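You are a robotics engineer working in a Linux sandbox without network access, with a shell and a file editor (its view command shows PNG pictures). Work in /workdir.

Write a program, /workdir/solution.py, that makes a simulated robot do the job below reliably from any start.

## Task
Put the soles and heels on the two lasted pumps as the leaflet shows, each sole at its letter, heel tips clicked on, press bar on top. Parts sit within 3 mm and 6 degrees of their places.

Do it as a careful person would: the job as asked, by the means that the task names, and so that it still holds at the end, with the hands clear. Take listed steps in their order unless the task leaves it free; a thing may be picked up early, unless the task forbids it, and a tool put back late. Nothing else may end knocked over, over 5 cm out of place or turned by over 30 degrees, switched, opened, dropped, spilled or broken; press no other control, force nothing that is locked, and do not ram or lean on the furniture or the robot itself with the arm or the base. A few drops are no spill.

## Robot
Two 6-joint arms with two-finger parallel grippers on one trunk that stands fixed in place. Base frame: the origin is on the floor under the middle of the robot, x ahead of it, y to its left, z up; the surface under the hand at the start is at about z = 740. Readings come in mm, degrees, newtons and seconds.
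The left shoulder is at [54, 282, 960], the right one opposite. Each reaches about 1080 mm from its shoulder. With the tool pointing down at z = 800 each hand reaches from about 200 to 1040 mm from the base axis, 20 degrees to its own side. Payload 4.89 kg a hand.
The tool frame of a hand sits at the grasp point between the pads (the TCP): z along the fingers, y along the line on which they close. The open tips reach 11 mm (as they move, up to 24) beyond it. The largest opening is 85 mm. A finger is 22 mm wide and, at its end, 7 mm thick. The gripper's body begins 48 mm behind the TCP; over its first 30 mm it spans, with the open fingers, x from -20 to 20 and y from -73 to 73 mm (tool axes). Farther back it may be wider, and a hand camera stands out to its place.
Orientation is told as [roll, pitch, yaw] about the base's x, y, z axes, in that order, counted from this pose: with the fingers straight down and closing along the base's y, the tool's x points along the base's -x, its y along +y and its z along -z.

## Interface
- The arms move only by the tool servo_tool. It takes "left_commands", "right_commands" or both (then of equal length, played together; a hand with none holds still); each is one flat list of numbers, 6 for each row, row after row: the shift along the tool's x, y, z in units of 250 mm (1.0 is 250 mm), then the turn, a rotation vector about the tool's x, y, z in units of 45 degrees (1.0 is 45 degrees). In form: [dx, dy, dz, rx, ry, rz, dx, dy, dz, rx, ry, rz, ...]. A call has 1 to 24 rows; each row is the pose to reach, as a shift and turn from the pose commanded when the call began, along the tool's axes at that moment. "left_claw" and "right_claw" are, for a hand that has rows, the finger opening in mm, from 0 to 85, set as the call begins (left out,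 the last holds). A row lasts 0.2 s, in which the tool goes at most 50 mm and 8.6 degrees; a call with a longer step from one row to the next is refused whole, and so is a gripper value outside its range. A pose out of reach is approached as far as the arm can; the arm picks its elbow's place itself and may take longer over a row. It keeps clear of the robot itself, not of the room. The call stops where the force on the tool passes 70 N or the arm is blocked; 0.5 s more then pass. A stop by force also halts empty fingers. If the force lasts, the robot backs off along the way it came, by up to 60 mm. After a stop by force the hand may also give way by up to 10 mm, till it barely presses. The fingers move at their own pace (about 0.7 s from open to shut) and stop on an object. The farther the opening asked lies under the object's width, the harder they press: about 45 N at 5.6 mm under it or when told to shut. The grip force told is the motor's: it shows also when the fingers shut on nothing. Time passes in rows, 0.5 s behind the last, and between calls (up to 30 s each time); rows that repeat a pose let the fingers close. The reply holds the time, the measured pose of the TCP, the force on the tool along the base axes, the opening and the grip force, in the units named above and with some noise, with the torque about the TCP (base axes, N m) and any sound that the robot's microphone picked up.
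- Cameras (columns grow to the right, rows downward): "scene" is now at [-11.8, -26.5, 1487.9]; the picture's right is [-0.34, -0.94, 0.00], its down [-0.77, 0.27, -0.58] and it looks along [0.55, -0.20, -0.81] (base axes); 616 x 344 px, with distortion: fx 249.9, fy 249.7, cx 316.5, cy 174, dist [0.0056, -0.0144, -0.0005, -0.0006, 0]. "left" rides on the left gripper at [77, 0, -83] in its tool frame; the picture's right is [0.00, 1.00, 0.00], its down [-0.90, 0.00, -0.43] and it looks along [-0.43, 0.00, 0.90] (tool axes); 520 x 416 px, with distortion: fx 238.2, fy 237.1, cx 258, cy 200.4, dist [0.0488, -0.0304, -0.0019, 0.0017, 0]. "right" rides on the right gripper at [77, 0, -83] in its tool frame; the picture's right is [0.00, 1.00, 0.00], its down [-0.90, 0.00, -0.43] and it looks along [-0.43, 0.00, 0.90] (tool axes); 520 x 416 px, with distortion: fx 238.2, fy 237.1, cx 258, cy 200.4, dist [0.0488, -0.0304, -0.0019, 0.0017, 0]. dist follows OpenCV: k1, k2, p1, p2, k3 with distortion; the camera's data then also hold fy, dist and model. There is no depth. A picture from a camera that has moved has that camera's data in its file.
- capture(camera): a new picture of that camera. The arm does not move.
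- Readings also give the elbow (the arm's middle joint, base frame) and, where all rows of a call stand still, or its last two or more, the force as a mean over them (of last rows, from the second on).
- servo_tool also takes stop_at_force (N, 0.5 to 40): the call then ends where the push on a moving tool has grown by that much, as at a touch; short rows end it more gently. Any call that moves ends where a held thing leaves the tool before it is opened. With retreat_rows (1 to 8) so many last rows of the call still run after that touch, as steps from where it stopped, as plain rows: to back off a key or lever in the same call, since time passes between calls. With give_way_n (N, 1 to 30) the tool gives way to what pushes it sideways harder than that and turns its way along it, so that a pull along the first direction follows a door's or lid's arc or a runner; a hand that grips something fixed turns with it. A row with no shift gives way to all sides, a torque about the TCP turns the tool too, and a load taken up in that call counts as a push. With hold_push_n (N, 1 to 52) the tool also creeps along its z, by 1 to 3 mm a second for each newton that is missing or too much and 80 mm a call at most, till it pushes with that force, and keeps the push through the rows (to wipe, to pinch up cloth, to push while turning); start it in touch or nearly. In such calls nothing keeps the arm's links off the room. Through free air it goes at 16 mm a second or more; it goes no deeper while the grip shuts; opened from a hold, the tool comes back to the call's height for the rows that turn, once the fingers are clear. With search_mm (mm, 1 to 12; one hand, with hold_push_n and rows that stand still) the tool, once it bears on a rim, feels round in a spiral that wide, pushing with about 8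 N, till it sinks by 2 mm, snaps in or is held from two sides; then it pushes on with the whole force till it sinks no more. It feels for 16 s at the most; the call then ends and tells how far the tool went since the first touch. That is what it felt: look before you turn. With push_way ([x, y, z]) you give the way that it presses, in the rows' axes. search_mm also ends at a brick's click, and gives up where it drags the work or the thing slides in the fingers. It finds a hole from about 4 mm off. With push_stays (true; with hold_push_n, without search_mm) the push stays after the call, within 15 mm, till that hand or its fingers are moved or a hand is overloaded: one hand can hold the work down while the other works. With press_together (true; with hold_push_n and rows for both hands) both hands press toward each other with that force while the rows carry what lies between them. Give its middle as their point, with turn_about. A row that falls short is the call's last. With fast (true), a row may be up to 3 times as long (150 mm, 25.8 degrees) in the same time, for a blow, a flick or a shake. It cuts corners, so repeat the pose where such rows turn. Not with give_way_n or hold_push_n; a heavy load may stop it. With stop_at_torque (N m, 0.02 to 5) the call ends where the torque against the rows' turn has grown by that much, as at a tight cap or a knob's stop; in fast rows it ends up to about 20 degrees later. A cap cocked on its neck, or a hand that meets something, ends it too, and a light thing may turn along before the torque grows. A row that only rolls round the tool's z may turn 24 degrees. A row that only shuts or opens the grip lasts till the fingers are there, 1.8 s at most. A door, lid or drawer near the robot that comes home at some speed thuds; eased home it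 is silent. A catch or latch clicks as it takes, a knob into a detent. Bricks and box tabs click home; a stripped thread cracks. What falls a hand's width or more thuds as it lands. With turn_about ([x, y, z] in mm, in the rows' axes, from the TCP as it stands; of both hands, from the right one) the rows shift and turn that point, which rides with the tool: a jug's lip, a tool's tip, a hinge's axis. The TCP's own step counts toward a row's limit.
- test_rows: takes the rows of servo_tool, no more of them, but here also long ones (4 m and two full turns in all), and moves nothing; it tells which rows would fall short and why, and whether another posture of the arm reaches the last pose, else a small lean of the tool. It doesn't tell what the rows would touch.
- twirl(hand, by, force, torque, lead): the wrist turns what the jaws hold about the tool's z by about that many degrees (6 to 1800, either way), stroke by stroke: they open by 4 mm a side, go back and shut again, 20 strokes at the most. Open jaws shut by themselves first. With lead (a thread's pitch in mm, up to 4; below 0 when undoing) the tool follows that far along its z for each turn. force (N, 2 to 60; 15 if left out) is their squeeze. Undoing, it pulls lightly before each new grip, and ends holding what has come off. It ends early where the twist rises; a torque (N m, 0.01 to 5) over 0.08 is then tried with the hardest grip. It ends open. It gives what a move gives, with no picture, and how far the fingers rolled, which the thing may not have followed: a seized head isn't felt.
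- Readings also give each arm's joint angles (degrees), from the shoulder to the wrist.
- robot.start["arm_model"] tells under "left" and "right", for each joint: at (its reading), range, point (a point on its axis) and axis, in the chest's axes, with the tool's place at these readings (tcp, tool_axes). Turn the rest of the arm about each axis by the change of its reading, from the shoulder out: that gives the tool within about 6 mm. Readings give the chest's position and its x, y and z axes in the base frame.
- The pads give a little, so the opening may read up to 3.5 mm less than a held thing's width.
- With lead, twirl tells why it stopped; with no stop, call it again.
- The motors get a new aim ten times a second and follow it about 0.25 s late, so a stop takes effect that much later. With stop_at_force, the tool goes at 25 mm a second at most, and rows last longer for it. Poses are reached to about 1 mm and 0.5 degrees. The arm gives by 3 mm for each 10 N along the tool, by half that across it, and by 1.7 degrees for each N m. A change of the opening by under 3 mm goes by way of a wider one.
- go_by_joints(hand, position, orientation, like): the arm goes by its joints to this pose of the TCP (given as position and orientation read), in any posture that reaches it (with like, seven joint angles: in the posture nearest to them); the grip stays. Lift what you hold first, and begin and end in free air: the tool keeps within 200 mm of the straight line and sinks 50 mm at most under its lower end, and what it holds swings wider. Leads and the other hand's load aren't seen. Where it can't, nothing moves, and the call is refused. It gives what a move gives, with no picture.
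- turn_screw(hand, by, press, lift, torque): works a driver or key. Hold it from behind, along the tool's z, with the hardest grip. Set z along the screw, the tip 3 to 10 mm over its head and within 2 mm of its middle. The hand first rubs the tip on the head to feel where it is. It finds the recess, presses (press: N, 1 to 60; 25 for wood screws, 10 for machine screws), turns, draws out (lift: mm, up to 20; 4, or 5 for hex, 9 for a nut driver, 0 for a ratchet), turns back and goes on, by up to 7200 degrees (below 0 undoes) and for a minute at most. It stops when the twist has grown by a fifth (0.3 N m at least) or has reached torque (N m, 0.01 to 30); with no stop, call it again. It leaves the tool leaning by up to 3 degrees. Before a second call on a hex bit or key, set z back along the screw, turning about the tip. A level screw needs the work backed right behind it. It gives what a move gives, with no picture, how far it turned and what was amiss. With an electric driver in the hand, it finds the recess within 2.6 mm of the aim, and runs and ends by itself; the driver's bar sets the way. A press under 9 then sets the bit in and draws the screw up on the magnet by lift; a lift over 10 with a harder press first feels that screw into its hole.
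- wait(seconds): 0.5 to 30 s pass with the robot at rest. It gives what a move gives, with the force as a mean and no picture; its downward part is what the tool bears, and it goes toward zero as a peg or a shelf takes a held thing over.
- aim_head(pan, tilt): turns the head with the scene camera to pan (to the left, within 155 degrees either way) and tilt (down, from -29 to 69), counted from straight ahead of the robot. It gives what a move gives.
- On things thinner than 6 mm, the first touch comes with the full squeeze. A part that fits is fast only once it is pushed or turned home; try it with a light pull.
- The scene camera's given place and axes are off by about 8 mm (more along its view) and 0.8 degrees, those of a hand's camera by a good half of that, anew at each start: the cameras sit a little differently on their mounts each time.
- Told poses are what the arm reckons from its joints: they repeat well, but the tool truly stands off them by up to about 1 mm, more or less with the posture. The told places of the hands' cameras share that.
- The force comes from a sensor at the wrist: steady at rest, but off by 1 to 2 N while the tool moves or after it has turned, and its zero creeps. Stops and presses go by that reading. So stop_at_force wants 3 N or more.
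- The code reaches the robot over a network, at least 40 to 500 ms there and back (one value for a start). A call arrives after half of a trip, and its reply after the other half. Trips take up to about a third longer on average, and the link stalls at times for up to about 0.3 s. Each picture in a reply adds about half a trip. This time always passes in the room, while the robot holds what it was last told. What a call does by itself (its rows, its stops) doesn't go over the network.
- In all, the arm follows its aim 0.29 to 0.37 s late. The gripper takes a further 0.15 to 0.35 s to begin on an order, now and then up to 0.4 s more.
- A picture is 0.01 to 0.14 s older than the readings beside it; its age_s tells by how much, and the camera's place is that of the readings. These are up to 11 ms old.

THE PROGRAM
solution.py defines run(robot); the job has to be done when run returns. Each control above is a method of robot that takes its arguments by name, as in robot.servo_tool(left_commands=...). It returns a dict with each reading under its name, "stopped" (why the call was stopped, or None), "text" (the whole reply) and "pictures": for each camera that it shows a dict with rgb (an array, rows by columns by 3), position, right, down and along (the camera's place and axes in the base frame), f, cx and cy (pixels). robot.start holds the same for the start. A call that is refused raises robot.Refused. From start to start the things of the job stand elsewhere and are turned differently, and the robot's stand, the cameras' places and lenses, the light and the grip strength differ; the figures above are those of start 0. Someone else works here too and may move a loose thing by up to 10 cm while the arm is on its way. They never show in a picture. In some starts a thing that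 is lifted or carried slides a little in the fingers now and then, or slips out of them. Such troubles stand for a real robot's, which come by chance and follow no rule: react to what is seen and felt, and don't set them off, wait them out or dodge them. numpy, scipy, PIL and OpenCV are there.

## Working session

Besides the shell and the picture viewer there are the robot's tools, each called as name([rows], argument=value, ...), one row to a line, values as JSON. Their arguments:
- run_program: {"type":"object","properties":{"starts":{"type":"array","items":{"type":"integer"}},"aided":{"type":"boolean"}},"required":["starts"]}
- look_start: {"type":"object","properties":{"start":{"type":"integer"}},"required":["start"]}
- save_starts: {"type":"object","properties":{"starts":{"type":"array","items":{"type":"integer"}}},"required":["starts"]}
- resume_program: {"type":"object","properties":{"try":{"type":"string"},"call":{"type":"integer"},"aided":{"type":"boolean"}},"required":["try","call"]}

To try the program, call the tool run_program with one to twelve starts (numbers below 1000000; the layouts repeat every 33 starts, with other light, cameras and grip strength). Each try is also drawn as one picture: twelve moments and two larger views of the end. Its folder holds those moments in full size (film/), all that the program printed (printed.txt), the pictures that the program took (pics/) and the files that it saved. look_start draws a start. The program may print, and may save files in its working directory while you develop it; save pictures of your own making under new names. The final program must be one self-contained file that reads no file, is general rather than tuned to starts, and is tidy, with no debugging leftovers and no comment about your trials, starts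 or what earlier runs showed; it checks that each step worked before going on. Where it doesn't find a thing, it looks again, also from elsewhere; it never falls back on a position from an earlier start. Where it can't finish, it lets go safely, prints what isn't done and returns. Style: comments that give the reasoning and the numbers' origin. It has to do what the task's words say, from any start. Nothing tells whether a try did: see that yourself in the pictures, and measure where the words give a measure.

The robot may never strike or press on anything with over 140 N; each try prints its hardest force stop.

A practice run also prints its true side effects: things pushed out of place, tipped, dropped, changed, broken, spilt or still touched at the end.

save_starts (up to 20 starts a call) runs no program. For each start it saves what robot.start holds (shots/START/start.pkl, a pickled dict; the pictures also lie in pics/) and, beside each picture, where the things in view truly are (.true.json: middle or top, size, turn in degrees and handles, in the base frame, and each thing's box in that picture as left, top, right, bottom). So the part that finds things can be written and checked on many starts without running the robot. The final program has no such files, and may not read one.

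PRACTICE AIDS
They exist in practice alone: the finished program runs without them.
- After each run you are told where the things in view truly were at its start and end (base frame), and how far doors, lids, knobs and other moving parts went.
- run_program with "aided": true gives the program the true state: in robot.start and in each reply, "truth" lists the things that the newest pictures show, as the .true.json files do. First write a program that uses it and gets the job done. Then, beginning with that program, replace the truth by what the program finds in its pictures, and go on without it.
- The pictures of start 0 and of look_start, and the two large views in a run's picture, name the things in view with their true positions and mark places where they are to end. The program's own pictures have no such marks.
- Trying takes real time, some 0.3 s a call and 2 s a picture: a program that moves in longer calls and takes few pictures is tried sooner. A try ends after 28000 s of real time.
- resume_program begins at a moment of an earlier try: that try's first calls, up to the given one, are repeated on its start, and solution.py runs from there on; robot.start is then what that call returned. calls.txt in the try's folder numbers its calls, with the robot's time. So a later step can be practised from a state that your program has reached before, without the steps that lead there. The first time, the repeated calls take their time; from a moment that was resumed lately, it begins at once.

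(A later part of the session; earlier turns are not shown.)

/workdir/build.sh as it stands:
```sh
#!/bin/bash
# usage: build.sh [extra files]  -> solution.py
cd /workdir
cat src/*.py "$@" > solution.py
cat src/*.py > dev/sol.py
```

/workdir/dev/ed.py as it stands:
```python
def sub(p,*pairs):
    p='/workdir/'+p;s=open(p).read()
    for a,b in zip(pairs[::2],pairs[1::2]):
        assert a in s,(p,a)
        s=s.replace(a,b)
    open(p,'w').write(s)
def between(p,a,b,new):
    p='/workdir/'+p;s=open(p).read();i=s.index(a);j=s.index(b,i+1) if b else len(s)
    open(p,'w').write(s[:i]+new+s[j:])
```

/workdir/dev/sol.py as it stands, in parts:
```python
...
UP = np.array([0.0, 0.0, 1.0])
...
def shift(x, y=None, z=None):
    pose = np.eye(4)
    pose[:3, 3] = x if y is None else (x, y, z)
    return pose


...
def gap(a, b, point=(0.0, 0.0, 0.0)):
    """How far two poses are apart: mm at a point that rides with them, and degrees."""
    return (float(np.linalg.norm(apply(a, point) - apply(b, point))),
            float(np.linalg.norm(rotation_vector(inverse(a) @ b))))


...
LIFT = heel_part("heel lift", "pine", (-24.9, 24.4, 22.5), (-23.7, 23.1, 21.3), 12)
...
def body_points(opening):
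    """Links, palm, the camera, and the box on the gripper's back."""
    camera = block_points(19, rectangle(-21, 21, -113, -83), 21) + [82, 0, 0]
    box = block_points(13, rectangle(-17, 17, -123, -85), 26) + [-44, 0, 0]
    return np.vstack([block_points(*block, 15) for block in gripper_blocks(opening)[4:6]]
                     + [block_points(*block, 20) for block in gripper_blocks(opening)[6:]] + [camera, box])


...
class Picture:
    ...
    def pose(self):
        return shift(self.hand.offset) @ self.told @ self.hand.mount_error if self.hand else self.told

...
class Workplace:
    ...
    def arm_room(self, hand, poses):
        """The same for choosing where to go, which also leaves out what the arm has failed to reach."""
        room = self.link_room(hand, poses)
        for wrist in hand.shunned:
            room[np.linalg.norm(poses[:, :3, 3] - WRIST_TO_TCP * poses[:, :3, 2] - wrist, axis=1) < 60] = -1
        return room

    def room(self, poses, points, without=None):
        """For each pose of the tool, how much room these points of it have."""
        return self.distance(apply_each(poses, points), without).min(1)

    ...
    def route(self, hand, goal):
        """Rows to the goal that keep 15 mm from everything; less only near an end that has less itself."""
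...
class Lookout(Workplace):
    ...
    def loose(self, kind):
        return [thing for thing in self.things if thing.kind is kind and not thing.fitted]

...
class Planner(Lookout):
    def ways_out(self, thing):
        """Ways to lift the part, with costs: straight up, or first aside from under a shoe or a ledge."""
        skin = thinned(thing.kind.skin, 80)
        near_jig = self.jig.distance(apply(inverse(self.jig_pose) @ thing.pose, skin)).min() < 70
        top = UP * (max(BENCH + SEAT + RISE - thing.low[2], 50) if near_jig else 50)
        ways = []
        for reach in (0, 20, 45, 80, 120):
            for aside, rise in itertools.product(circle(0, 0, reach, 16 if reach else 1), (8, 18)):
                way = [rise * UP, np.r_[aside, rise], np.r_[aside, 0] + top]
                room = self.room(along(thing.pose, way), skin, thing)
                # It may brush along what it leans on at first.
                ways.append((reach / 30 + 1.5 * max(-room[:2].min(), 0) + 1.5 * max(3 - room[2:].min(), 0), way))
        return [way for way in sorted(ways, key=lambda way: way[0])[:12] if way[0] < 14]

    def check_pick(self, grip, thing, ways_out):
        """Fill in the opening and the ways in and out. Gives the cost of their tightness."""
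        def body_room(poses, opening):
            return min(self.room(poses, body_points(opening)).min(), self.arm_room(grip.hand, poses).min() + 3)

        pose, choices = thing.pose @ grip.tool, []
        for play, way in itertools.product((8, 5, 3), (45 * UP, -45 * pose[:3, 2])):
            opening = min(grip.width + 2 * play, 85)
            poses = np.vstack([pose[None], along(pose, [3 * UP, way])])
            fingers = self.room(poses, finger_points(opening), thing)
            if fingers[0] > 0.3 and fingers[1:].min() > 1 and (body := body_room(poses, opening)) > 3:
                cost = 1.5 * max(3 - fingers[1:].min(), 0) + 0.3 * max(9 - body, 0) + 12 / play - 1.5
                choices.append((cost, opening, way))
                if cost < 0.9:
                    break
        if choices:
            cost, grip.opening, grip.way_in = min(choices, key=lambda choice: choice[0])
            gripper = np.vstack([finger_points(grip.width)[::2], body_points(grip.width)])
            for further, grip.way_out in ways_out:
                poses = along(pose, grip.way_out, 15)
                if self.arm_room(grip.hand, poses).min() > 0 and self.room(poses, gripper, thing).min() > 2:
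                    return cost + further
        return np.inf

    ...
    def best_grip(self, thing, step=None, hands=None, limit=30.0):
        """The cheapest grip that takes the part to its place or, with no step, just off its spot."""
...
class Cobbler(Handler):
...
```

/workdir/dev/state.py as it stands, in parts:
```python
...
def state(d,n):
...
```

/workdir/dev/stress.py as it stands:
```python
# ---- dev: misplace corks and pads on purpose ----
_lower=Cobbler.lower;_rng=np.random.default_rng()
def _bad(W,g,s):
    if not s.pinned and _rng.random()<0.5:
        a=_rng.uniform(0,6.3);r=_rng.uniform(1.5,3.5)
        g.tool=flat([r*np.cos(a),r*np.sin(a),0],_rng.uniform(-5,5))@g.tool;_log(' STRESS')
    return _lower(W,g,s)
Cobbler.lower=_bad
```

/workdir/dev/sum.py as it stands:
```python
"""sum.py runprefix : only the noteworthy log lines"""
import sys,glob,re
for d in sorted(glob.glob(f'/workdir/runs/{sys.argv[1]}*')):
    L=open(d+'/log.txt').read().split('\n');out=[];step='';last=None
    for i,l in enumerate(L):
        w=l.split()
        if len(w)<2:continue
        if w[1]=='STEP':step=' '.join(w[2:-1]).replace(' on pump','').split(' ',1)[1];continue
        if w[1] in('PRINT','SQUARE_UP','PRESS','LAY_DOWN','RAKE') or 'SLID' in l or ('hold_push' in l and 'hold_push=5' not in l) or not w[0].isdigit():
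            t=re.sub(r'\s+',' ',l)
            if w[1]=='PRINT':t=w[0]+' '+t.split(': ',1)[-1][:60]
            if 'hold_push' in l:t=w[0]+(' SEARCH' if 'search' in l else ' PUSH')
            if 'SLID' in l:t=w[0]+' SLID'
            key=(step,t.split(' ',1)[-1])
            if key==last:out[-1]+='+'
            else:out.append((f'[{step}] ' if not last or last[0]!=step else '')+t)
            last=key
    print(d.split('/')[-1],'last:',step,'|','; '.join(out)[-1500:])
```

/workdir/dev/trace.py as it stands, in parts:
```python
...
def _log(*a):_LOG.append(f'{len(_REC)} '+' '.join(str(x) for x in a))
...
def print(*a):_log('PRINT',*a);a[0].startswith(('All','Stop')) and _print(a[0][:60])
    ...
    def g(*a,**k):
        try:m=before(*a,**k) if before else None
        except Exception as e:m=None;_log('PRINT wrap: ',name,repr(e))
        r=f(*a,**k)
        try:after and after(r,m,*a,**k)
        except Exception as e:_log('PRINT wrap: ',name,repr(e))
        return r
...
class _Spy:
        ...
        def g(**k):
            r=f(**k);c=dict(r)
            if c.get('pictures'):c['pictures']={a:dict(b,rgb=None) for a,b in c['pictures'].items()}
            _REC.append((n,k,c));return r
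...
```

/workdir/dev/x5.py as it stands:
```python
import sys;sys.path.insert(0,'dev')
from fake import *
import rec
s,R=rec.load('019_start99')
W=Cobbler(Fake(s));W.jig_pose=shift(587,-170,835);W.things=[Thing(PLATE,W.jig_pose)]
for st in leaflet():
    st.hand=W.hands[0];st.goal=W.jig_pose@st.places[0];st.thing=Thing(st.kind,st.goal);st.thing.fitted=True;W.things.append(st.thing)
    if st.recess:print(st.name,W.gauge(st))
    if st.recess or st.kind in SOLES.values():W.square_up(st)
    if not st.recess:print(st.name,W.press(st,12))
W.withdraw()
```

```bash
cd /workdir; python3 - <<'E'
import sys;sys.path.insert(0,'dev')
from ed import *
sub('src/i_grip.py','''sorted(ways, key=lambda way: way[0])[:12] if way[0] < 14]''','''sorted(ways, key=lambda way: way[0]) if way[0] < 14]''',
'''            for further, grip.way_out in ways_out:
''','''            ends = np.array([shift(way[-1]) @ pose for _, way in ways_out])
            roomy = (self.arm_room(grip.hand, ends) > 0) & (self.room(ends, body_points(grip.width)) > 5)
            for further, grip.way_out in itertools.islice(itertools.compress(ways_out, roomy), 12):
''')
E
./build.sh dev/trace.py; cat > dev/x8.py <<'E'
import sys;sys.path.insert(0,'dev')
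from state import *
import sol,time
from sol import *
W=state('020_start110',572)
t=W.loose(LIFT)[0]
t0=time.time();g=W.best_grip(t,limit=40);print(time.time()-t0)
if g:
    T=t.pose@g.tool;print(g.cost,g.hand.name,T.round(2),g.width,g.opening,g.way_in,g.way_out,g.bite)
    print(len(W.route(g.hand,shift(g.way_in)@T)))
E
OMP_NUM_THREADS=1 timeout 300 python3 dev/x8.py; cat dev/data.py
```

```text
0.7372913360595703
10.858261105103702 right [[-7.3000e-01 -3.4000e-01  6.0000e-01  8.7397e+02]
 [-2.5000e-01  9.4000e-01  2.2000e-01 -4.7045e+02]
 [-6.4000e-01  1.0000e-02 -7.7000e-01  7.6500e+02]
 [ 0.0000e+00  0.0000e+00  0.0000e+00  1.0000e+00]] 57.26845451226619 73.26845451226619 [-26.90526519  -9.90854074  34.6832456 ] [array([0., 0., 8.]), array([-14.41919644, -14.41919644,   8.        ]), array([-14.41919644, -14.41919644,  50.        ])] 10.5
33
from viz import *
import sol,pickle,glob,os,time
np.set_printoptions(precision=2,suppress=True,linewidth=170)
STARTS=[35,36,47,45,53,40,65,54,52]
K={k.name:k for k in[SHANK,CORK,PAD,BLOCK,TRIM,LIFT,TIP,BAR,*SOLES.values()]}
_jig=[]
def get_jig():
    if not _jig:_jig.append(Jig())
    return _jig[0]
sol.Jig_=sol.Jig
def load(s):
    d=pickle.load(open(sorted(glob.glob(f'/workdir/runs/*_start{s}/survey.pkl'))[-1],'rb'))
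    class R: start=d['start']
    j=get_jig();sol.Jig=lambda:j;W=Planner(R);sol.Jig=sol.Jig_
    H={h.name:h for h in W.hands}
    def pic(e):
        h=H[e[0]];h.pose=e[3].copy();h.pose[:3,3]+=h.offset;h.opening=e[4];p=Picture(e[2],h);p.tag=e[1];return p
    W.jig_pose=d['J'];W.cal=[]
    for h in W.hands:
        J,sup=calibrate(h,[pic(e) for e in d['log'] if e[0]==h.name and e[1] in('cal','survey')],W.jig,W.jig_pose);W.cal.append((J,sup))
        if h is W.hands[0]:W.jig_pose=J
    W.all=[pic(e) for e in d['log']]
    W.survey=[p for p in W.all if p.tag in('cal','survey')]
    T=[]
    for t in d['truth']:
        if t['name'] in K and not any(t['name']==u['name'] and np.linalg.norm(np.subtract(t['centre'],u['centre']))<8 for u in T):T.append(t)
    for t in T:
        t['kind']=k=K[t['name']];t['close']=[p for p in W.all if p.tag==(t['name'],tuple(t['centre']))]
        t['pose']=flat(t['centre'],t['yaw']+(0 if k is BAR else 90))@turn([0,t.get('tilt',0) if k.radius>60 and t.get('tilt',0)<25 else 0,0])@shift(-k.centre-([0,0,13] if k is BAR else 0))
    W.truth=T;W.start=s
    return W
def mosaic(W,pics,z=750,cell=1.6):
    y,x=np.meshgrid(np.arange(560,-500,-cell),np.arange(410,-330,-cell));P=apply(W.jig_pose,np.stack([x,y,0*x+z-835],-1))
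    out=np.zeros(x.shape+(3,),np.uint8);best=np.zeros(x.shape)
    for p in pics:
        px=p.project(P);e=p.pose[:3,3]-P;w=unit(e)[...,2]**2/np.linalg.norm(e,axis=-1)*p.shows(px,p.past_shoes(W.jig,W.jig_pose))
        m=w>best;out[m]=sample(p.rgb,px)[m];best[m]=w[m]
    return np.ascontiguousarray(out[...,::-1])
def topdraw(W,im,things,cell=1.6,col=(0,255,0)):
    for t in things:
        p=apply(inverse(W.jig_pose)@t.pose,np.vstack([t.kind.rim,t.kind.marks])[:,0])
        for x,y,_ in p:cv2.circle(im,(int((560-y)/cell*16),int((410-x)/cell*16)),12,col,-1,cv2.LINE_AA,4)
    return im
def full_scan(W):return Scan(W,W.survey,apply(W.jig_pose,[-350,-490,0]),apply(W.jig_pose,[415,620,0]),[*K.values(),*BOARDS.values()])
```

```bash
cd /workdir; cat >> dev/stress.py <<'E'
_settle=Cobbler.settle
def _soft(W,s):
    try:_settle(W,s)
    except Setback as e:
        if s.pinned or 'come off' not in str(e):raise
        _log('PRINT x: GAVE UP SQUARING');t=min(W.loose(s.kind),key=lambda t:gap(t.pose,s.goal)[0]);t.fitted=True;s.thing=t
Cobbler.settle=_soft
E
./build.sh dev/trace.py dev/stress.py; OMP_NUM_THREADS=1 timeout 500 python3 dev/x5.py | tail -3
```

```text
heel tip on pump L -2.0
heel tip on pump R -2.0
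press bar -2.0
```

run_program(starts=[117,118,121,122,123,124,125,126,127,128,129,130], aided=true)

```text
start 117: the program ran to its end; ended at 1708 s after 826 calls; force stops 0; side effects: none; picture: runs/021_start117/film.png
truly, at the start (base frame, mm): steel shank middle [580.0, 23.0, 758.0], turned -100.0 degrees; cork filler middle [767.0, -43.0, 755.0], turned -90.0 degrees; left outsole middle [559.0, -137.0, 758.0], turned 96.0 degrees; grip pad middle [845.0, -43.0, 756.0], turned -90.0 degrees; heel block middle [458.0, 98.0, 748.0], turned 156.0 degrees; heel trim middle [674.0, 35.0, 756.0], turned -90.0 degrees; heel lift middle [350.0, -63.0, 746.0], turned -169.0 degrees; steel shank middle [651.0, -701.0, 762.0], turned 53.0 degrees; cork filler middle [693.0, -609.0, 755.0], turned -90.0 degrees; right outsole middle [406.0, -354.0, 748.0], turned 1.0 degrees; grip pad middle [771.0, -609.0, 756.0], turned -90.0 degrees; heel block middle [396.0, -556.0, 748.0], turned -28.0 degrees; heel trim middle [601.0, -687.0, 756.0], turned -90.0 degrees; heel lift middle [888.0, -695.0, 746.0], turned 166.0 degrees; press bar middle [482.0, -335.0, 758.0], turned -93.0 degrees; heel tip middle [842.0, 35.0, 758.0], turned -90.0 degrees
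truly, at the end (base frame, mm): steel shank middle [637.0, -264.0, 850.0], turned -90.0 degrees; left outsole middle [682.0, -258.0, 855.0], turned -90.0 degrees; grip pad middle [751.0, -259.0, 876.0], turned -91.0 degrees; heel block middle [587.0, -264.0, 846.0], turned -90.0 degrees; heel trim middle [587.0, -264.0, 856.0], turned -90.0 degrees; heel lift middle [586.0, -263.0, 864.0], turned -90.0 degrees; steel shank middle [637.0, -375.0, 850.0], turned -90.0 degrees; right outsole middle [682.0, -382.0, 855.0], turned -90.0 degrees; grip pad middle [751.0, -382.0, 876.0], turned -91.0 degrees; heel block middle [587.0, -375.0, 846.0], turned -90.0 degrees; heel trim middle [587.0, -375.0, 856.0], turned -90.0 degrees; heel lift middle [586.0, -375.0, 864.0], turned -90.0 degrees; press bar middle [750.0, -320.0, 897.0], turned 90.0 degrees; heel tip middle [587.0, -264.0, 874.0], turned -90.0 degrees; heel tip middle [587.0, -376.0, 874.0], turned -90.0 degrees
All parts are on.

start 118: the program ran to its end; ended at 1469 s after 741 calls; force stops 0; side effects: none; picture: runs/021_start118/film.png
truly, at the start (base frame, mm): steel shank middle [677.0, 147.0, 770.0], turned -9.0 degrees; cork filler middle [764.0, 62.0, 755.0], turned -100.0 degrees; left outsole middle [701.0, -5.0, 774.0], turned -100.0 degrees; grip pad middle [841.0, 48.0, 756.0], turned -100.0 degrees; heel block middle [771.0, 136.0, 754.0], turned -80.0 degrees; heel trim middle [687.0, 155.0, 756.0], turned -100.0 degrees; heel lift middle [413.0, 55.0, 746.0], turned 15.0 degrees; steel shank middle [530.0, -598.0, 758.0], turned 10.0 degrees; cork filler middle [683.0, -496.0, 755.0], turned -91.0 degrees; right outsole middle [633.0, -419.0, 774.0],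 turned -91.0 degrees; grip pad middle [761.0, -497.0, 756.0], turned -91.0 degrees; heel block middle [389.0, -338.0, 748.0], turned -150.0 degrees; heel trim middle [590.0, -573.0, 756.0], turned -91.0 degrees; heel lift middle [672.0, -670.0, 746.0], turned 100.0 degrees; press bar middle [376.0, -184.0, 758.0], turned -38.0 degrees; heel tip middle [853.0, 125.0, 758.0], turned -100.0 degrees
truly, at the end (base frame, mm): left outsole middle [682.0, -156.0, 855.0], turned -90.0 degrees; grip pad middle [750.0, -156.0, 876.0], turned -89.0 degrees; heel block middle [587.0, -164.0, 846.0], turned -90.0 degrees; heel trim middle [587.0, -164.0, 856.0], turned -90.0 degrees; heel lift middle [587.0, -164.0, 864.0], turned -89.0 degrees; right outsole middle [682.0, -283.0, 855.0], turned -90.0 degrees; grip pad middle [750.0, -284.0, 876.0], turned -91.0 degrees; heel block middle [586.0, -275.0, 846.0], turned -90.0 degrees; heel trim middle [587.0, -276.0, 856.0], turned -90.0 degrees; heel lift middle [587.0, -276.0, 864.0], turned -90.0 degrees; press bar middle [751.0, -221.0, 897.0], turned -90.0 degrees; heel tip middle [587.0, -164.0, 874.0], turned -90.0 degrees; heel tip middle [587.0, -276.0, 874.0], turned -89.0 degrees; black polish tin middle [513.0, 385.0, 751.0], turned -90.0 degrees
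All parts are on.

start 121: the program ran to its end; ended at 1128 s after 662 calls; force stops 0; side effects: none; picture: runs/021_start121/film.png
truly, at the start (base frame, mm): steel shank middle [579.0, 60.0, 772.0], turned -91.0 degrees; cork filler middle [705.0, 57.0, 755.0], turned -91.0 degrees; left outsole middle [652.0, -19.0, 774.0], turned -91.0 degrees; grip pad middle [783.0, 55.0, 756.0], turned -91.0 degrees; heel block middle [372.0, 39.0, 748.0], turned -22.0 degrees; heel trim middle [614.0, 137.0, 756.0], turned -91.0 degrees; heel lift middle [593.0, 234.0, 746.0], turned 148.0 degrees; steel shank middle [600.0, -630.0, 758.0], turned -149.0 degrees; cork filler middle [739.0, -552.0, 755.0], turned -93.0 degrees; right outsole middle [692.0, -472.0, 774.0], turned -93.0 degrees; grip pad middle [817.0, -556.0, 756.0], turned -93.0 degrees; heel block middle [423.0, -482.0, 748.0], turned 22.0 degrees; heel trim middle [642.0, -624.0, 756.0], turned -93.0 degrees; heel lift middle [418.0, -590.0, 746.0], turned 42.0 degrees; press bar middle [350.0, -271.0, 758.0], turned -65.0 degrees; heel tip middle [782.0, 133.0, 758.0], turned -91.0 degrees
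truly, at the end (base frame, mm): left outsole middle [682.0, -157.0, 855.0], turned -90.0 degrees; grip pad middle [751.0, -157.0, 876.0], turned -89.0 degrees; heel block middle [586.0, -164.0, 846.0], turned -90.0 degrees; heel trim middle [587.0, -164.0, 856.0], turned -90.0 degrees; heel lift middle [587.0, -164.0, 864.0], turned -90.0 degrees; right outsole middle [682.0, -283.0, 855.0], turned -90.0 degrees; grip pad middle [749.0, -283.0, 876.0], turned -90.0 degrees; heel block middle [587.0, -276.0, 846.0], turned -90.0 degrees; heel trim middle [587.0, -276.0, 856.0], turned -90.0 degrees; heel lift middle [587.0, -276.0, 864.0], turned -90.0 degrees; press bar middle [750.0, -220.0, 897.0], turned 90.0 degrees; heel tip middle [587.0, -164.0, 874.0], turned -89.0 degrees; heel tip middle [587.0, -276.0, 874.0], turned -90.0 degrees; black polish tin middle [513.0, 385.0, 751.0], turned -90.0 degrees
All parts are on.

start 122: the program ran to its end; ended at 1493 s after 699 calls; force stops 0; side effects: none; picture: runs/021_start122/film.png
truly, at the start (base frame, mm): steel shank middle [459.0, 222.0, 752.0], turned -171.0 degrees; cork filler middle [693.0, 119.0, 755.0], turned -90.0 degrees; left outsole middle [610.0, 86.0, 773.0], turned -52.0 degrees; grip pad middle [771.0, 119.0, 756.0], turned -90.0 degrees; heel block middle [375.0, 40.0, 748.0], turned -108.0 degrees; heel trim middle [601.0, 197.0, 756.0], turned -90.0 degrees; heel lift middle [601.0, 284.0, 746.0], turned 27.0 degrees; steel shank middle [749.0, -311.0, 752.0], turned -87.0 degrees; cork filler middle [684.0, -448.0, 755.0], turned -89.0 degrees; right outsole middle [420.0, -358.0, 753.0], turned 89.0 degrees; grip pad middle [762.0, -447.0, 756.0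], turned -89.0 degrees; heel block middle [517.0, -577.0, 753.0], turned 134.0 degrees; heel trim middle [592.0, -527.0, 756.0], turned -89.0 degrees; heel lift middle [624.0, -608.0, 746.0], turned 52.0 degrees; press bar middle [354.0, -145.0, 758.0], turned 45.0 degrees; heel tip middle [769.0, 197.0, 758.0], turned -90.0 degrees
truly, at the end (base frame, mm): steel shank middle [637.0, -115.0, 850.0], turned -90.0 degrees; cork filler middle [693.0, 119.0, 755.0], turned -90.0 degrees; left outsole middle [610.0, 86.0, 773.0], turned -52.0 degrees; grip pad middle [771.0, 119.0, 756.0], turned -90.0 degrees; heel block middle [375.0, 40.0, 748.0], turned -108.0 degrees; heel trim middle [601.0, 197.0, 756.0], turned -90.0 degrees; heel lift middle [601.0, 284.0, 746.0], turned 27.0 degrees; steel shank middle [637.0, -227.0, 850.0], turned -91.0 degrees; cork filler middle [750.0, -108.0, 869.0], turned -91.0 degrees; right outsole middle [420.0, -358.0, 753.0], turned 89.0 degrees; grip pad middle [762.0, -447.0, 756.0], turned -89.0 degrees; heel block middle [517.0, -577.0, 753.0], turned 134.0 degrees; heel trim middle [592.0, -527.0, 756.0], turned -89.0 degrees; heel lift middle [624.0, -608.0, 746.0], turned 52.0 degrees; press bar middle [354.0, -145.0, 758.0], turned 45.0 degrees; heel tip middle [769.0, 197.0, 758.0], turned -90.0 degrees
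Stopped: no success with the cork filler on pump R. Not done

start 123: the program ran to its end; ended at 1462 s after 738 calls; force stops 0; side effects: none; picture: runs/021_start123/film.png
truly, at the start (base frame, mm): steel shank middle [541.0, 126.0, 758.0], turned -153.0 degrees; cork filler middle [701.0, 64.0, 755.0], turned -91.0 degrees; left outsole middle [411.0, -63.0, 748.0], turned 67.0 degrees; grip pad middle [779.0, 64.0, 756.0], turned -91.0 degrees; heel block middle [424.0, 153.0, 748.0], turned 156.0 degrees; heel trim middle [609.0, 143.0, 756.0], turned -91.0 degrees; heel lift middle [888.0, 80.0, 746.0], turned 90.0 degrees; steel shank middle [403.0, -381.0, 752.0], turned -55.0 degrees; cork filler middle [697.0, -494.0, 755.0], turned -90.0 degrees; right outsole middle [646.0, -417.0, 774.0], turned -90.0 degrees; grip pad middle [775.0, -493.0, 756.0], turned -90.0 degrees; heel block middle [412.0, -493.0, 748.0], turned 69.0 degrees; heel trim middle [605.0, -572.0, 756.0], turned -90.0 degrees; heel lift middle [627.0, -656.0, 746.0], turned -101.0 degrees; press bar middle [369.0, -286.0, 758.0], turned -7.0 degrees; heel tip middle [777.0, 142.0, 758.0], turned -91.0 degrees
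truly, at the end (base frame, mm): left outsole middle [682.0, -158.0, 855.0], turned -90.0 degrees; grip pad middle [750.0, -159.0, 876.0], turned -90.0 degrees; heel block middle [586.0, -164.0, 846.0], turned -90.0 degrees; heel trim middle [587.0, -165.0, 856.0], turned -90.0 degrees; heel lift middle [586.0, -164.0, 864.0], turned -90.0 degrees; right outsole middle [682.0, -284.0, 855.0], turned -90.0 degrees; grip pad middle [751.0, -283.0, 876.0], turned -90.0 degrees; heel block middle [586.0, -276.0, 846.0], turned -90.0 degrees; heel trim middle [587.0, -276.0, 856.0], turned -89.0 degrees; heel lift middle [587.0, -276.0, 864.0], turned -90.0 degrees; press bar middle [750.0, -220.0, 897.0], turned -90.0 degrees; heel tip middle [587.0, -164.0, 874.0], turned -89.0 degrees; heel tip middle [587.0, -276.0, 874.0], turned -91.0 degrees; black polish tin middle [513.0, 385.0, 751.0], turned -90.0 degrees
All parts are on.

start 124: the program ran to its end; ended at 1362 s after 784 calls; force stops 0; side effects: none; picture: runs/021_start124/film.png
truly, at the start (base frame, mm): steel shank middle [509.0, 38.0, 758.0], turned 88.0 degrees; cork filler middle [694.0, 16.0, 755.0], turned -91.0 degrees; left outsole middle [521.0, -151.0, 758.0], turned -4.0 degrees; grip pad middle [772.0, 16.0, 756.0], turned -91.0 degrees; heel block middle [933.0, 76.0, 748.0], turned 138.0 degrees; heel trim middle [602.0, 95.0, 756.0], turned -91.0 degrees; heel lift middle [570.0, 179.0, 746.0], turned -179.0 degrees; steel shank middle [467.0, -543.0, 753.0], turned -109.0 degrees; cork filler middle [725.0, -547.0, 755.0], turned -88.0 degrees; right outsole middle [672.0, -471.0, 774.0], turned -88.0 degrees; grip pad middle [803.0, -544.0, 756.0],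 turned -88.0 degrees; heel block middle [345.0, -649.0, 748.0], turned -86.0 degrees; heel trim middle [635.0, -628.0, 756.0], turned -88.0 degrees; heel lift middle [731.0, -702.0, 746.0], turned 85.0 degrees; press bar middle [389.0, -191.0, 758.0], turned 100.0 degrees; heel tip middle [770.0, 94.0, 758.0], turned -91.0 degrees
truly, at the end (base frame, mm): left outsole middle [682.0, -208.0, 855.0], turned -90.0 degrees; grip pad middle [750.0, -208.0, 876.0], turned -90.0 degrees; heel block middle [587.0, -215.0, 846.0], turned -90.0 degrees; heel trim middle [587.0, -215.0, 856.0], turned -90.0 degrees; heel lift middle [586.0, -215.0, 864.0], turned -90.0 degrees; right outsole middle [682.0, -332.0, 855.0], turned -90.0 degrees; grip pad middle [751.0, -332.0, 876.0], turned -91.0 degrees; heel block middle [587.0, -326.0, 846.0], turned -90.0 degrees; heel trim middle [587.0, -327.0, 856.0], turned -90.0 degrees; heel lift middle [587.0, -326.0, 864.0], turned -90.0 degrees; press bar middle [750.0, -270.0, 897.0], turned 90.0 degrees; heel tip middle [587.0, -214.0, 874.0], turned -90.0 degrees; heel tip middle [587.0, -326.0, 874.0], turned -90.0 degrees
All parts are on.

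start 125: the program ran to its end; ended at 1443 s after 702 calls; force stops 0; side effects: none; picture: runs/021_start125/film.png
truly, at the start (base frame, mm): steel shank middle [516.0, 68.0, 760.0], turned -131.0 degrees; cork filler middle [720.0, 91.0, 755.0], turned -101.0 degrees; left outsole middle [404.0, -171.0, 748.0], turned 178.0 degrees; grip pad middle [797.0, 76.0, 756.0], turned -101.0 degrees; heel block middle [521.0, 209.0, 753.0], turned -125.0 degrees; heel trim middle [644.0, 184.0, 756.0], turned -101.0 degrees; heel lift middle [786.0, -7.0, 752.0], turned -32.0 degrees; steel shank middle [415.0, -489.0, 752.0], turned 179.0 degrees; cork filler middle [695.0, -502.0, 755.0], turned -90.0 degrees; right outsole middle [645.0, -425.0, 774.0], turned -90.0 degrees; grip pad middle [773.0, -503.0, 756.0], turned -90.0 degrees; heel block middle [678.0, -577.0, 754.0], turned 24.0 degrees; heel trim middle [602.0, -580.0, 756.0], turned -90.0 degrees; heel lift middle [678.0, -663.0, 746.0], turned -2.0 degrees; press bar middle [483.0, -204.0, 758.0], turned -88.0 degrees; heel tip middle [809.0, 153.0, 758.0], turned -101.0 degrees
truly, at the end (base frame, mm): left outsole middle [682.0, -156.0, 855.0], turned -90.0 degrees; grip pad middle [751.0, -158.0, 876.0], turned -90.0 degrees; heel block middle [587.0, -163.0, 846.0], turned -90.0 degrees; heel trim middle [587.0, -164.0, 856.0], turned -90.0 degrees; heel lift middle [587.0, -164.0, 864.0], turned -90.0 degrees; right outsole middle [682.0, -283.0, 855.0], turned -90.0 degrees; grip pad middle [749.0, -283.0, 876.0], turned -91.0 degrees; heel block middle [587.0, -276.0, 846.0], turned -90.0 degrees; heel trim middle [587.0, -276.0, 856.0], turned -90.0 degrees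; heel lift middle [587.0, -276.0, 864.0], turned -90.0 degrees; press bar middle [751.0, -220.0, 897.0], turned 90.0 degrees; heel tip middle [587.0, -164.0, 874.0], turned -91.0 degrees; heel tip middle [587.0, -276.0, 874.0], turned -90.0 degrees; black polish tin middle [513.0, 385.0, 751.0], turned -90.0 degrees
All parts are on.

start 126: the program did not end by itself; ended at 99 s after 52 calls; force stops 0; side effects: none; picture: runs/021_start126/film.png
truly, at the start (base frame, mm): steel shank middle [587.0, 94.0, 758.0], turned -83.0 degrees; cork filler middle [698.0, 56.0, 755.0], turned -90.0 degrees; left outsole middle [648.0, -21.0, 774.0], turned -90.0 degrees; grip pad middle [776.0, 56.0, 756.0], turned -90.0 degrees; heel block middle [323.0, 20.0, 748.0], turned 29.0 degrees; heel trim middle [605.0, 133.0, 756.0], turned -90.0 degrees; heel lift middle [609.0, 242.0, 746.0], turned 27.0 degrees; steel shank middle [464.0, -424.0, 752.0], turned -13.0 degrees; cork filler middle [693.0, -509.0, 755.0], turned -90.0 degrees; right outsole middle [642.0, -432.0, 774.0], turned -90.0 degrees; grip pad middle [771.0, -509.0, 756.0], turned -90.0 degrees; heel block middle [751.0, -666.0, 748.0], turned -177.0 degrees; heel trim middle [601.0, -587.0, 756.0], turned -90.0 degrees; heel lift middle [578.0, -506.0, 752.0], turned -86.0 degrees; press bar middle [383.0, -228.0, 758.0], turned -129.0 degrees; heel tip middle [774.0, 134.0, 758.0], turned -90.0 degrees
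truly, at the end (base frame, mm): steel shank middle [587.0, 94.0, 758.0], turned -83.0 degrees; cork filler middle [698.0, 56.0, 755.0], turned -90.0 degrees; left outsole middle [648.0, -21.0, 774.0], turned -90.0 degrees; grip pad middle [776.0, 56.0, 756.0], turned -90.0 degrees; heel block middle [323.0, 20.0, 748.0], turned 29.0 degrees; heel trim middle [605.0, 133.0, 756.0], turned -90.0 degrees; heel lift middle [609.0, 242.0, 746.0], turned 27.0 degrees; steel shank middle [464.0, -424.0, 752.0], turned -13.0 degrees; cork filler middle [693.0, -509.0, 755.0], turned -90.0 degrees; right outsole middle [642.0, -432.0, 774.0], turned -90.0 degrees; grip pad middle [771.0, -509.0, 756.0], turned -90.0 degrees; heel block middle [751.0, -666.0, 748.0], turned -177.0 degrees; heel trim middle [601.0, -587.0, 756.0], turned -90.0 degrees; heel lift middle [578.0, -506.0, 752.0], turned -86.0 degrees; press bar middle [383.0, -228.0, 758.0], turned -129.0 degrees; heel tip middle [774.0, 134.0, 758.0], turned -90.0 degrees

start 127: the program did not end by itself; ended at 95 s after 52 calls; force stops 0; side effects: none; picture: runs/021_start127/film.png
truly, at the start (base frame, mm): steel shank middle [402.0, -92.0, 752.0], turned -170.0 degrees; cork filler middle [693.0, 119.0, 755.0], turned -90.0 degrees; left outsole middle [440.0, 95.0, 758.0], turned 115.0 degrees; grip pad middle [771.0, 119.0, 756.0], turned -90.0 degrees; heel block middle [607.0, 283.0, 748.0], turned -125.0 degrees; heel trim middle [601.0, 197.0, 756.0], turned -90.0 degrees; heel lift middle [426.0, 279.0, 746.0], turned 113.0 degrees; steel shank middle [397.0, -305.0, 752.0], turned -46.0 degrees; cork filler middle [715.0, -452.0, 755.0], turned -82.0 degrees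; right outsole middle [653.0, -383.0, 774.0], turned -82.0 degrees; grip pad middle [792.0, -441.0, 756.0], turned -82.0 degrees; heel block middle [413.0, -566.0, 748.0], turned -53.0 degrees; heel trim middle [634.0, -543.0, 756.0], turned -82.0 degrees; heel lift middle [349.0, -469.0, 746.0], turned -63.0 degrees; press bar middle [477.0, -160.0, 758.0], turned -90.0 degrees; heel tip middle [769.0, 197.0, 758.0], turned -90.0 degrees
truly, at the end (base frame, mm): steel shank middle [402.0, -92.0, 752.0], turned -170.0 degrees; cork filler middle [693.0, 119.0, 755.0], turned -90.0 degrees; left outsole middle [440.0, 95.0, 758.0], turned 115.0 degrees; grip pad middle [771.0, 119.0, 756.0], turned -90.0 degrees; heel block middle [607.0, 283.0, 748.0], turned -125.0 degrees; heel trim middle [601.0, 197.0, 756.0], turned -90.0 degrees; heel lift middle [426.0, 279.0, 746.0], turned 113.0 degrees; steel shank middle [397.0, -305.0, 752.0], turned -46.0 degrees; cork filler middle [715.0, -452.0, 755.0], turned -82.0 degrees; right outsole middle [653.0, -383.0, 774.0], turned -82.0 degrees; grip pad middle [792.0, -441.0, 756.0], turned -82.0 degrees; heel block middle [413.0, -566.0, 748.0], turned -53.0 degrees; heel trim middle [634.0, -543.0, 756.0], turned -82.0 degrees; heel lift middle [349.0, -469.0, 746.0], turned -63.0 degrees; press bar middle [477.0, -160.0, 758.0], turned -90.0 degrees; heel tip middle [769.0, 197.0, 758.0], turned -90.0 degrees

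start 128: the program ran to its end; ended at 480 s after 192 calls; force stops 0; side effects: none; picture: runs/021_start128/film.png
truly, at the start (base frame, mm): steel shank middle [408.0, -58.0, 752.0], turned 146.0 degrees; cork filler middle [735.0, 108.0, 755.0], turned -94.0 degrees; left outsole middle [678.0, 35.0, 774.0], turned -94.0 degrees; grip pad middle [812.0, 102.0, 756.0], turned -94.0 degrees; heel block middle [598.0, 293.0, 748.0], turned -167.0 degrees; heel trim middle [648.0, 193.0, 756.0], turned -94.0 degrees; heel lift middle [422.0, 77.0, 746.0], turned -8.0 degrees; steel shank middle [391.0, -264.0, 752.0], turned 133.0 degrees; cork filler middle [721.0, -443.0, 755.0], turned -90.0 degrees; right outsole middle [575.0, -385.0, 755.0], turned -97.0 degrees; grip pad middle [799.0, -444.0, 756.0], turned -90.0 degrees; heel block middle [728.0, -621.0, 748.0], turned 83.0 degrees; heel trim middle [628.0, -521.0, 756.0], turned -90.0 degrees; heel lift middle [601.0, -606.0, 746.0], turned -90.0 degrees; press bar middle [481.0, -170.0, 758.0], turned -90.0 degrees; heel tip middle [816.0, 180.0, 758.0], turned -94.0 degrees
truly, at the end (base frame, mm): steel shank middle [637.0, -114.0, 850.0], turned -90.0 degrees; cork filler middle [735.0, 108.0, 755.0], turned -94.0 degrees; left outsole middle [678.0, 35.0, 774.0], turned -94.0 degrees; grip pad middle [812.0, 102.0, 756.0], turned -94.0 degrees; heel block middle [598.0, 293.0, 748.0], turned -167.0 degrees; heel trim middle [648.0, 193.0, 756.0], turned -94.0 degrees; heel lift middle [422.0, 77.0, 746.0], turned -8.0 degrees; steel shank middle [637.0, -226.0, 850.0], turned -90.0 degrees; cork filler middle [721.0, -443.0, 755.0], turned -90.0 degrees; right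 outsole middle [575.0, -385.0, 755.0], turned -97.0 degrees; grip pad middle [799.0, -444.0, 756.0], turned -90.0 degrees; heel block middle [728.0, -621.0, 748.0], turned 83.0 degrees; heel trim middle [628.0, -521.0, 756.0], turned -90.0 degrees; heel lift middle [601.0, -606.0, 746.0], turned -90.0 degrees; press bar middle [481.0, -170.0, 758.0], turned -90.0 degrees; heel tip middle [816.0, 180.0, 758.0], turned -94.0 degrees
Stopped: no success with the steel shank on pump R. Not done

start 129: the program ran to its end; ended at 1549 s after 748 calls; force stops 0; side effects: none; picture: runs/021_start129/film.png
truly, at the start (base frame, mm): steel shank middle [442.0, 92.0, 752.0], turned 33.0 degrees; cork filler middle [693.0, 119.0, 755.0], turned -90.0 degrees; left outsole middle [642.0, 42.0, 774.0], turned -90.0 degrees; grip pad middle [771.0, 119.0, 756.0], turned -90.0 degrees; heel block middle [467.0, 211.0, 752.0], turned -122.0 degrees; heel trim middle [601.0, 197.0, 756.0], turned -90.0 degrees; heel lift middle [869.0, 191.0, 746.0], turned 45.0 degrees; steel shank middle [446.0, -593.0, 752.0], turned 58.0 degrees; cork filler middle [693.0, -459.0, 755.0], turned -90.0 degrees; right outsole middle [616.0, -389.0, 755.0], turned -8.0 degrees; grip pad middle [771.0, -459.0, 756.0], turned -90.0 degrees; heel block middle [415.0, -284.0, 748.0], turned -2.0 degrees; heel trim middle [601.0, -537.0, 756.0], turned -90.0 degrees; heel lift middle [880.0, -498.0, 746.0], turned 61.0 degrees; press bar middle [485.0, -157.0, 758.0], turned -87.0 degrees; heel tip middle [769.0, 197.0, 758.0], turned -90.0 degrees
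truly, at the end (base frame, mm): left outsole middle [682.0, -107.0, 855.0], turned -90.0 degrees; grip pad middle [751.0, -108.0, 876.0], turned -90.0 degrees; heel block middle [587.0, -114.0, 846.0], turned -90.0 degrees; heel trim middle [586.0, -114.0, 856.0], turned -90.0 degrees; heel lift middle [586.0, -115.0, 864.0], turned -90.0 degrees; right outsole middle [682.0, -233.0, 855.0], turned -90.0 degrees; grip pad middle [750.0, -231.0, 876.0], turned -89.0 degrees; heel block middle [586.0, -226.0, 846.0], turned -90.0 degrees; heel trim middle [587.0, -226.0, 856.0], turned -90.0 degrees; heel lift middle [586.0, -226.0, 864.0], turned -90.0 degrees; press bar middle [750.0, -170.0, 897.0], turned -90.0 degrees; heel tip middle [587.0, -114.0, 874.0], turned -89.0 degrees; heel tip middle [587.0, -226.0, 874.0], turned -89.0 degrees; black polish tin middle [513.0, 435.0, 751.0], turned -90.0 degrees
All parts are on.

start 130: the program ran to its end; ended at 1536 s after 875 calls; force stops 0; side effects: none; picture: runs/021_start130/film.png
truly, at the start (base frame, mm): steel shank middle [447.0, 34.0, 753.0], turned -62.0 degrees; cork filler middle [693.0, -31.0, 755.0], turned -90.0 degrees; left outsole middle [642.0, -108.0, 774.0], turned -90.0 degrees; grip pad middle [771.0, -31.0, 756.0], turned -90.0 degrees; heel block middle [765.0, 169.0, 748.0], turned 75.0 degrees; heel trim middle [601.0, 47.0, 756.0], turned -90.0 degrees; heel lift middle [681.0, 84.0, 752.0], turned 98.0 degrees; steel shank middle [674.0, -622.0, 759.0], turned -6.0 degrees; cork filler middle [810.0, -630.0, 755.0], turned -86.0 degrees; right outsole middle [507.0, -296.0, 753.0], turned 4.0 degrees; grip pad middle [888.0, -625.0, 756.0], turned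 -86.0 degrees; heel block middle [490.0, -681.0, 748.0], turned 62.0 degrees; heel trim middle [723.0, -714.0, 756.0], turned -86.0 degrees; heel lift middle [745.0, -522.0, 752.0], turned -62.0 degrees; press bar middle [383.0, -301.0, 758.0], turned -75.0 degrees; heel tip middle [769.0, 47.0, 758.0], turned -90.0 degrees
truly, at the end (base frame, mm): left outsole middle [682.0, -257.0, 855.0], turned -90.0 degrees; grip pad middle [750.0, -258.0, 876.0], turned -89.0 degrees; heel block middle [587.0, -263.0, 846.0], turned -90.0 degrees; heel trim middle [587.0, -264.0, 856.0], turned -90.0 degrees; heel lift middle [586.0, -263.0, 864.0], turned -90.0 degrees; right outsole middle [682.0, -383.0, 855.0], turned -90.0 degrees; grip pad middle [750.0, -383.0, 876.0], turned -93.0 degrees; heel block middle [586.0, -376.0, 846.0], turned -90.0 degrees; heel trim middle [587.0, -376.0, 856.0], turned -90.0 degrees; heel lift middle [586.0, -376.0, 864.0], turned -90.0 degrees; press bar middle [750.0, -320.0, 897.0], turned 90.0 degrees; heel tip middle [587.0, -264.0, 874.0], turned -90.0 degrees; heel tip middle [587.0, -376.0, 874.0], turned -91.0 degrees
All parts are on.
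```

```bash
cd /workdir; ls runs/021_start126 runs/021_start127; cat runs/021_start126/printed.txt | tail; tail -3 runs/021_start126/calls.txt | cut -c1-200;  tail -3 runs/021_start127/calls.txt | cut -c1-200; for s in 117 118 121 122 123 124 125 128 129 130; do python3 dev/sum.py 021_start$s; done
```

```text
runs/021_start126:
calls.txt
film
film.png
pics
printed.txt
solution.py

runs/021_start127:
calls.txt
film
film.png
pics
printed.txt
solution.py
50 96.1 s capture
51 98.3 s servo_tool
52 98.5 s capture
50 92.5 s capture
51 94.7 s servo_tool
52 94.7 s capture
021_start117 last: bar | [shank R] 105 LAY_DOWN; [filler R] 227 SQUARE_UP; [outsole R] 324 the right outsole slipped out; 348 SLID; [pad L] 402 SQUARE_UP+; [tip L] 752 PRESS; 757 PUSH; [tip R] 785 PRESS; 790 PUSH; [bar] 823 823 PRINT All parts are on.
021_start118 last: bar | [filler L] 170 SQUARE_UP; [pad R] 399 SQUARE_UP; [trim L] 536 the heel trim is not where it was seen; [tip L] 675 SEARCH; [bar] 738 738 PRINT All parts are on.
021_start121 last: bar | [filler L] 171 SQUARE_UP; [bar] 659 659 PRINT All parts are on.
021_start122 last: filler R | [shank R] 97 RAKE; 103 there was no room to grip the steel shank; it has been pushe; 118 LAY_DOWN; [filler L] 202 SQUARE_UP; [filler R] 299 the cork filler is not where it was seen+++; 445 no cork filler is to be seen; 485 the cork filler is not where it was seen; 522 no cork filler is to be seen; 564 the cork filler is not where it was seen+; 618 no cork filler is to be seen; 657 the cork filler is not where it was seen+; 697 no success with the cork filler on pump R. Not done: cork fi
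021_start123 last: bar | [filler R] 209 SQUARE_UP; [outsole L] 280 the left outsole is not to be made out in the fingers; 280 LAY_DOWN; [pad L] 381 SQUARE_UP; [block R] 525 SEARCH; [bar] 735 735 PRINT All parts are on.
021_start124 last: bar | [filler L] 171 SQUARE_UP; [filler R] 265 SQUARE_UP; [bar] 704 the press bar slipped out++; 782 782 PRINT All parts are on.
021_start125 last: bar | [filler L] 146 the fingers did not close on the cork filler as they should; [filler R] 223 SQUARE_UP; [outsole L] 294 the left outsole is not to be made out in the fingers; 294 LAY_DOWN; 312 SLID; [pad R] 408 SLID; [tip R] 661 PRESS; 666 PUSH; [bar] 699 699 PRINT All parts are on.
021_start128 last: shank R | [shank R] 122 it doesn't sit right, and has to come off again; 134 the fingers did not close on the steel shank as they should+; 158 RAKE; 158 the fingers can't get at the steel shank; 162 RAKE; 162 the fingers can't get at the steel shank; 166 RAKE; 166 the fingers can't get at the steel shank; 170 RAKE; 170 the fingers can't get at the steel shank; 174 RAKE; 174 the fingers can't get at the steel shank; 178 RAKE; 178 the fingers can't get at the steel shank; 182 RAKE; 182 the fingers can't get at the steel shank; 186 RAKE; 186 the fingers can't get at the steel shank; 190 RAKE; 190 the fingers can't get at the steel shank; 190 no success with the steel shank on pump R. Not done: steel s
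021_start129 last: bar | [shank R] 107 LAY_DOWN; [filler R] 231 SQUARE_UP; [pad L] 382 SQUARE_UP; [lift R] 655 PRESS; 660 PUSH; [bar] 745 745 PRINT All parts are on.
021_start130 last: bar | [filler L] 172 SQUARE_UP; [filler R] 265 SQUARE_UP; [outsole R] 365 SLID; [pad L] 397 SLID++; 408 the grip pad has slid too far in the fingers; 408 LAY_DOWN; [pad R] 467 SLID; 492 SQUARE_UP; [block R] 596 SLID; 603 SEARCH++; 619 the heel block doesn't go on; 619 LAY_DOWN; 637 SLID; 645 SEARCH; [lift R] 752 the heel lift slipped out; [bar] 872 872 PRINT All parts are on.
```

```bash
cd /workdir; cat runs/021_start126/printed.txt | head; cat dev/replay.py dev/rec.py; free -m; cat /sys/fs/cgroup/memory.max /sys/fs/cgroup/memory.events 2>/dev/null; dmesg 2>/dev/null | tail -5; sed -n 48,56p runs/021_start125/calls.txt
```

```text
"""Replay a run with its own solution.py; collects events (name, call index, args...) for offline study."""
import sys,glob,types,pickle,os,copy,numpy as np
sys.path.insert(0,'/workdir/dev')
import rec
class Done(BaseException):pass
class Rep:
    replay=True
    class Refused(Exception):pass
    def __init__(s,d,stop=None):
        s.start,s.R=rec.load(d);s.i=0;s.stop=stop or len(s.R)
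    def __getattr__(s,n):
        def f(**k):
            if s.i>=s.stop:raise Done()
            m,_,r=s.R[s.i];assert m==n,(s.i,m,n);s.i+=1
            return rec.rgb(r)
        return f
def replay(d,stop=None,hook=None,src=None):
    path=src or glob.glob(f'/workdir/runs/{d}*')[0]+'/solution.py'
    M=types.ModuleType('solrun');sys.modules['solrun']=M;exec(compile(open(path).read(),path,'exec'),M.__dict__)
    robot=Rep(d,stop)
    if hook:hook(M)
    os.chdir('/tmp')
    try:M.run(robot)
    except Done:pass
    os.chdir('/workdir')
    return M,M._W[0],robot
import sys,pickle,glob,os,numpy as np,cv2
from PIL import Image
def load(d):
    d=glob.glob(f'/workdir/runs/{d}*')[0]
    s,R=pickle.load(open(f'{d}/rec.pkl','rb'))
    files=sorted((f for f in glob.glob(d+'/pics/*.png') if not os.path.basename(f).startswith('000')),key=lambda f:int(os.path.basename(f).split('_')[0]))
    for n,k,r in R:
        for c,p in (r.get('pictures') or {}).items():
            p['file']=files.pop(0) if files else None
    return s,R
def rgb(r):
    for p in (r.get('pictures') or {}).values():
        if p.get('rgb') is None:p['rgb']=np.array(Image.open(p['file']).convert('RGB'))
    return r
def img(R,i):return list(rgb(R[i][2])['pictures'].values())[0]['rgb']
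if __name__=='__main__':
    s,R=load(sys.argv[1])
    for i in range(int(sys.argv[2]),min(int(sys.argv[3]),len(R))):
        n,k,r=R[i]
        print(i+1,n,{a:(len(b)//6,np.round(np.array(b[-6:])*([250]*3+[45]*3),1).tolist()) if 'commands' in a else b for a,b in k.items()})
        if len(sys.argv)>4:print('   ',' | '.join(l for l in r['text'].split('\n') if not l.startswith(('left_','chest','head','truth','t:'))if sys.argv[4]=='r')or' | '.join(l for l in r['text'].split('\n') if not l.startswith(('right_','chest','head','truth','t:'))))
               total        used        free      shared  buff/cache   available
Mem:            3984         361        3316          13         538        3623
Swap:              0           0           0
48 95.3 s capture
49 97.5 s servo_tool
50 97.8 s capture
51 100.0 s servo_tool
52 100.3 s capture
53 104.6 s servo_tool
54 105.2 s capture
55 108.7 s servo_tool
56 109.4 s capture
```

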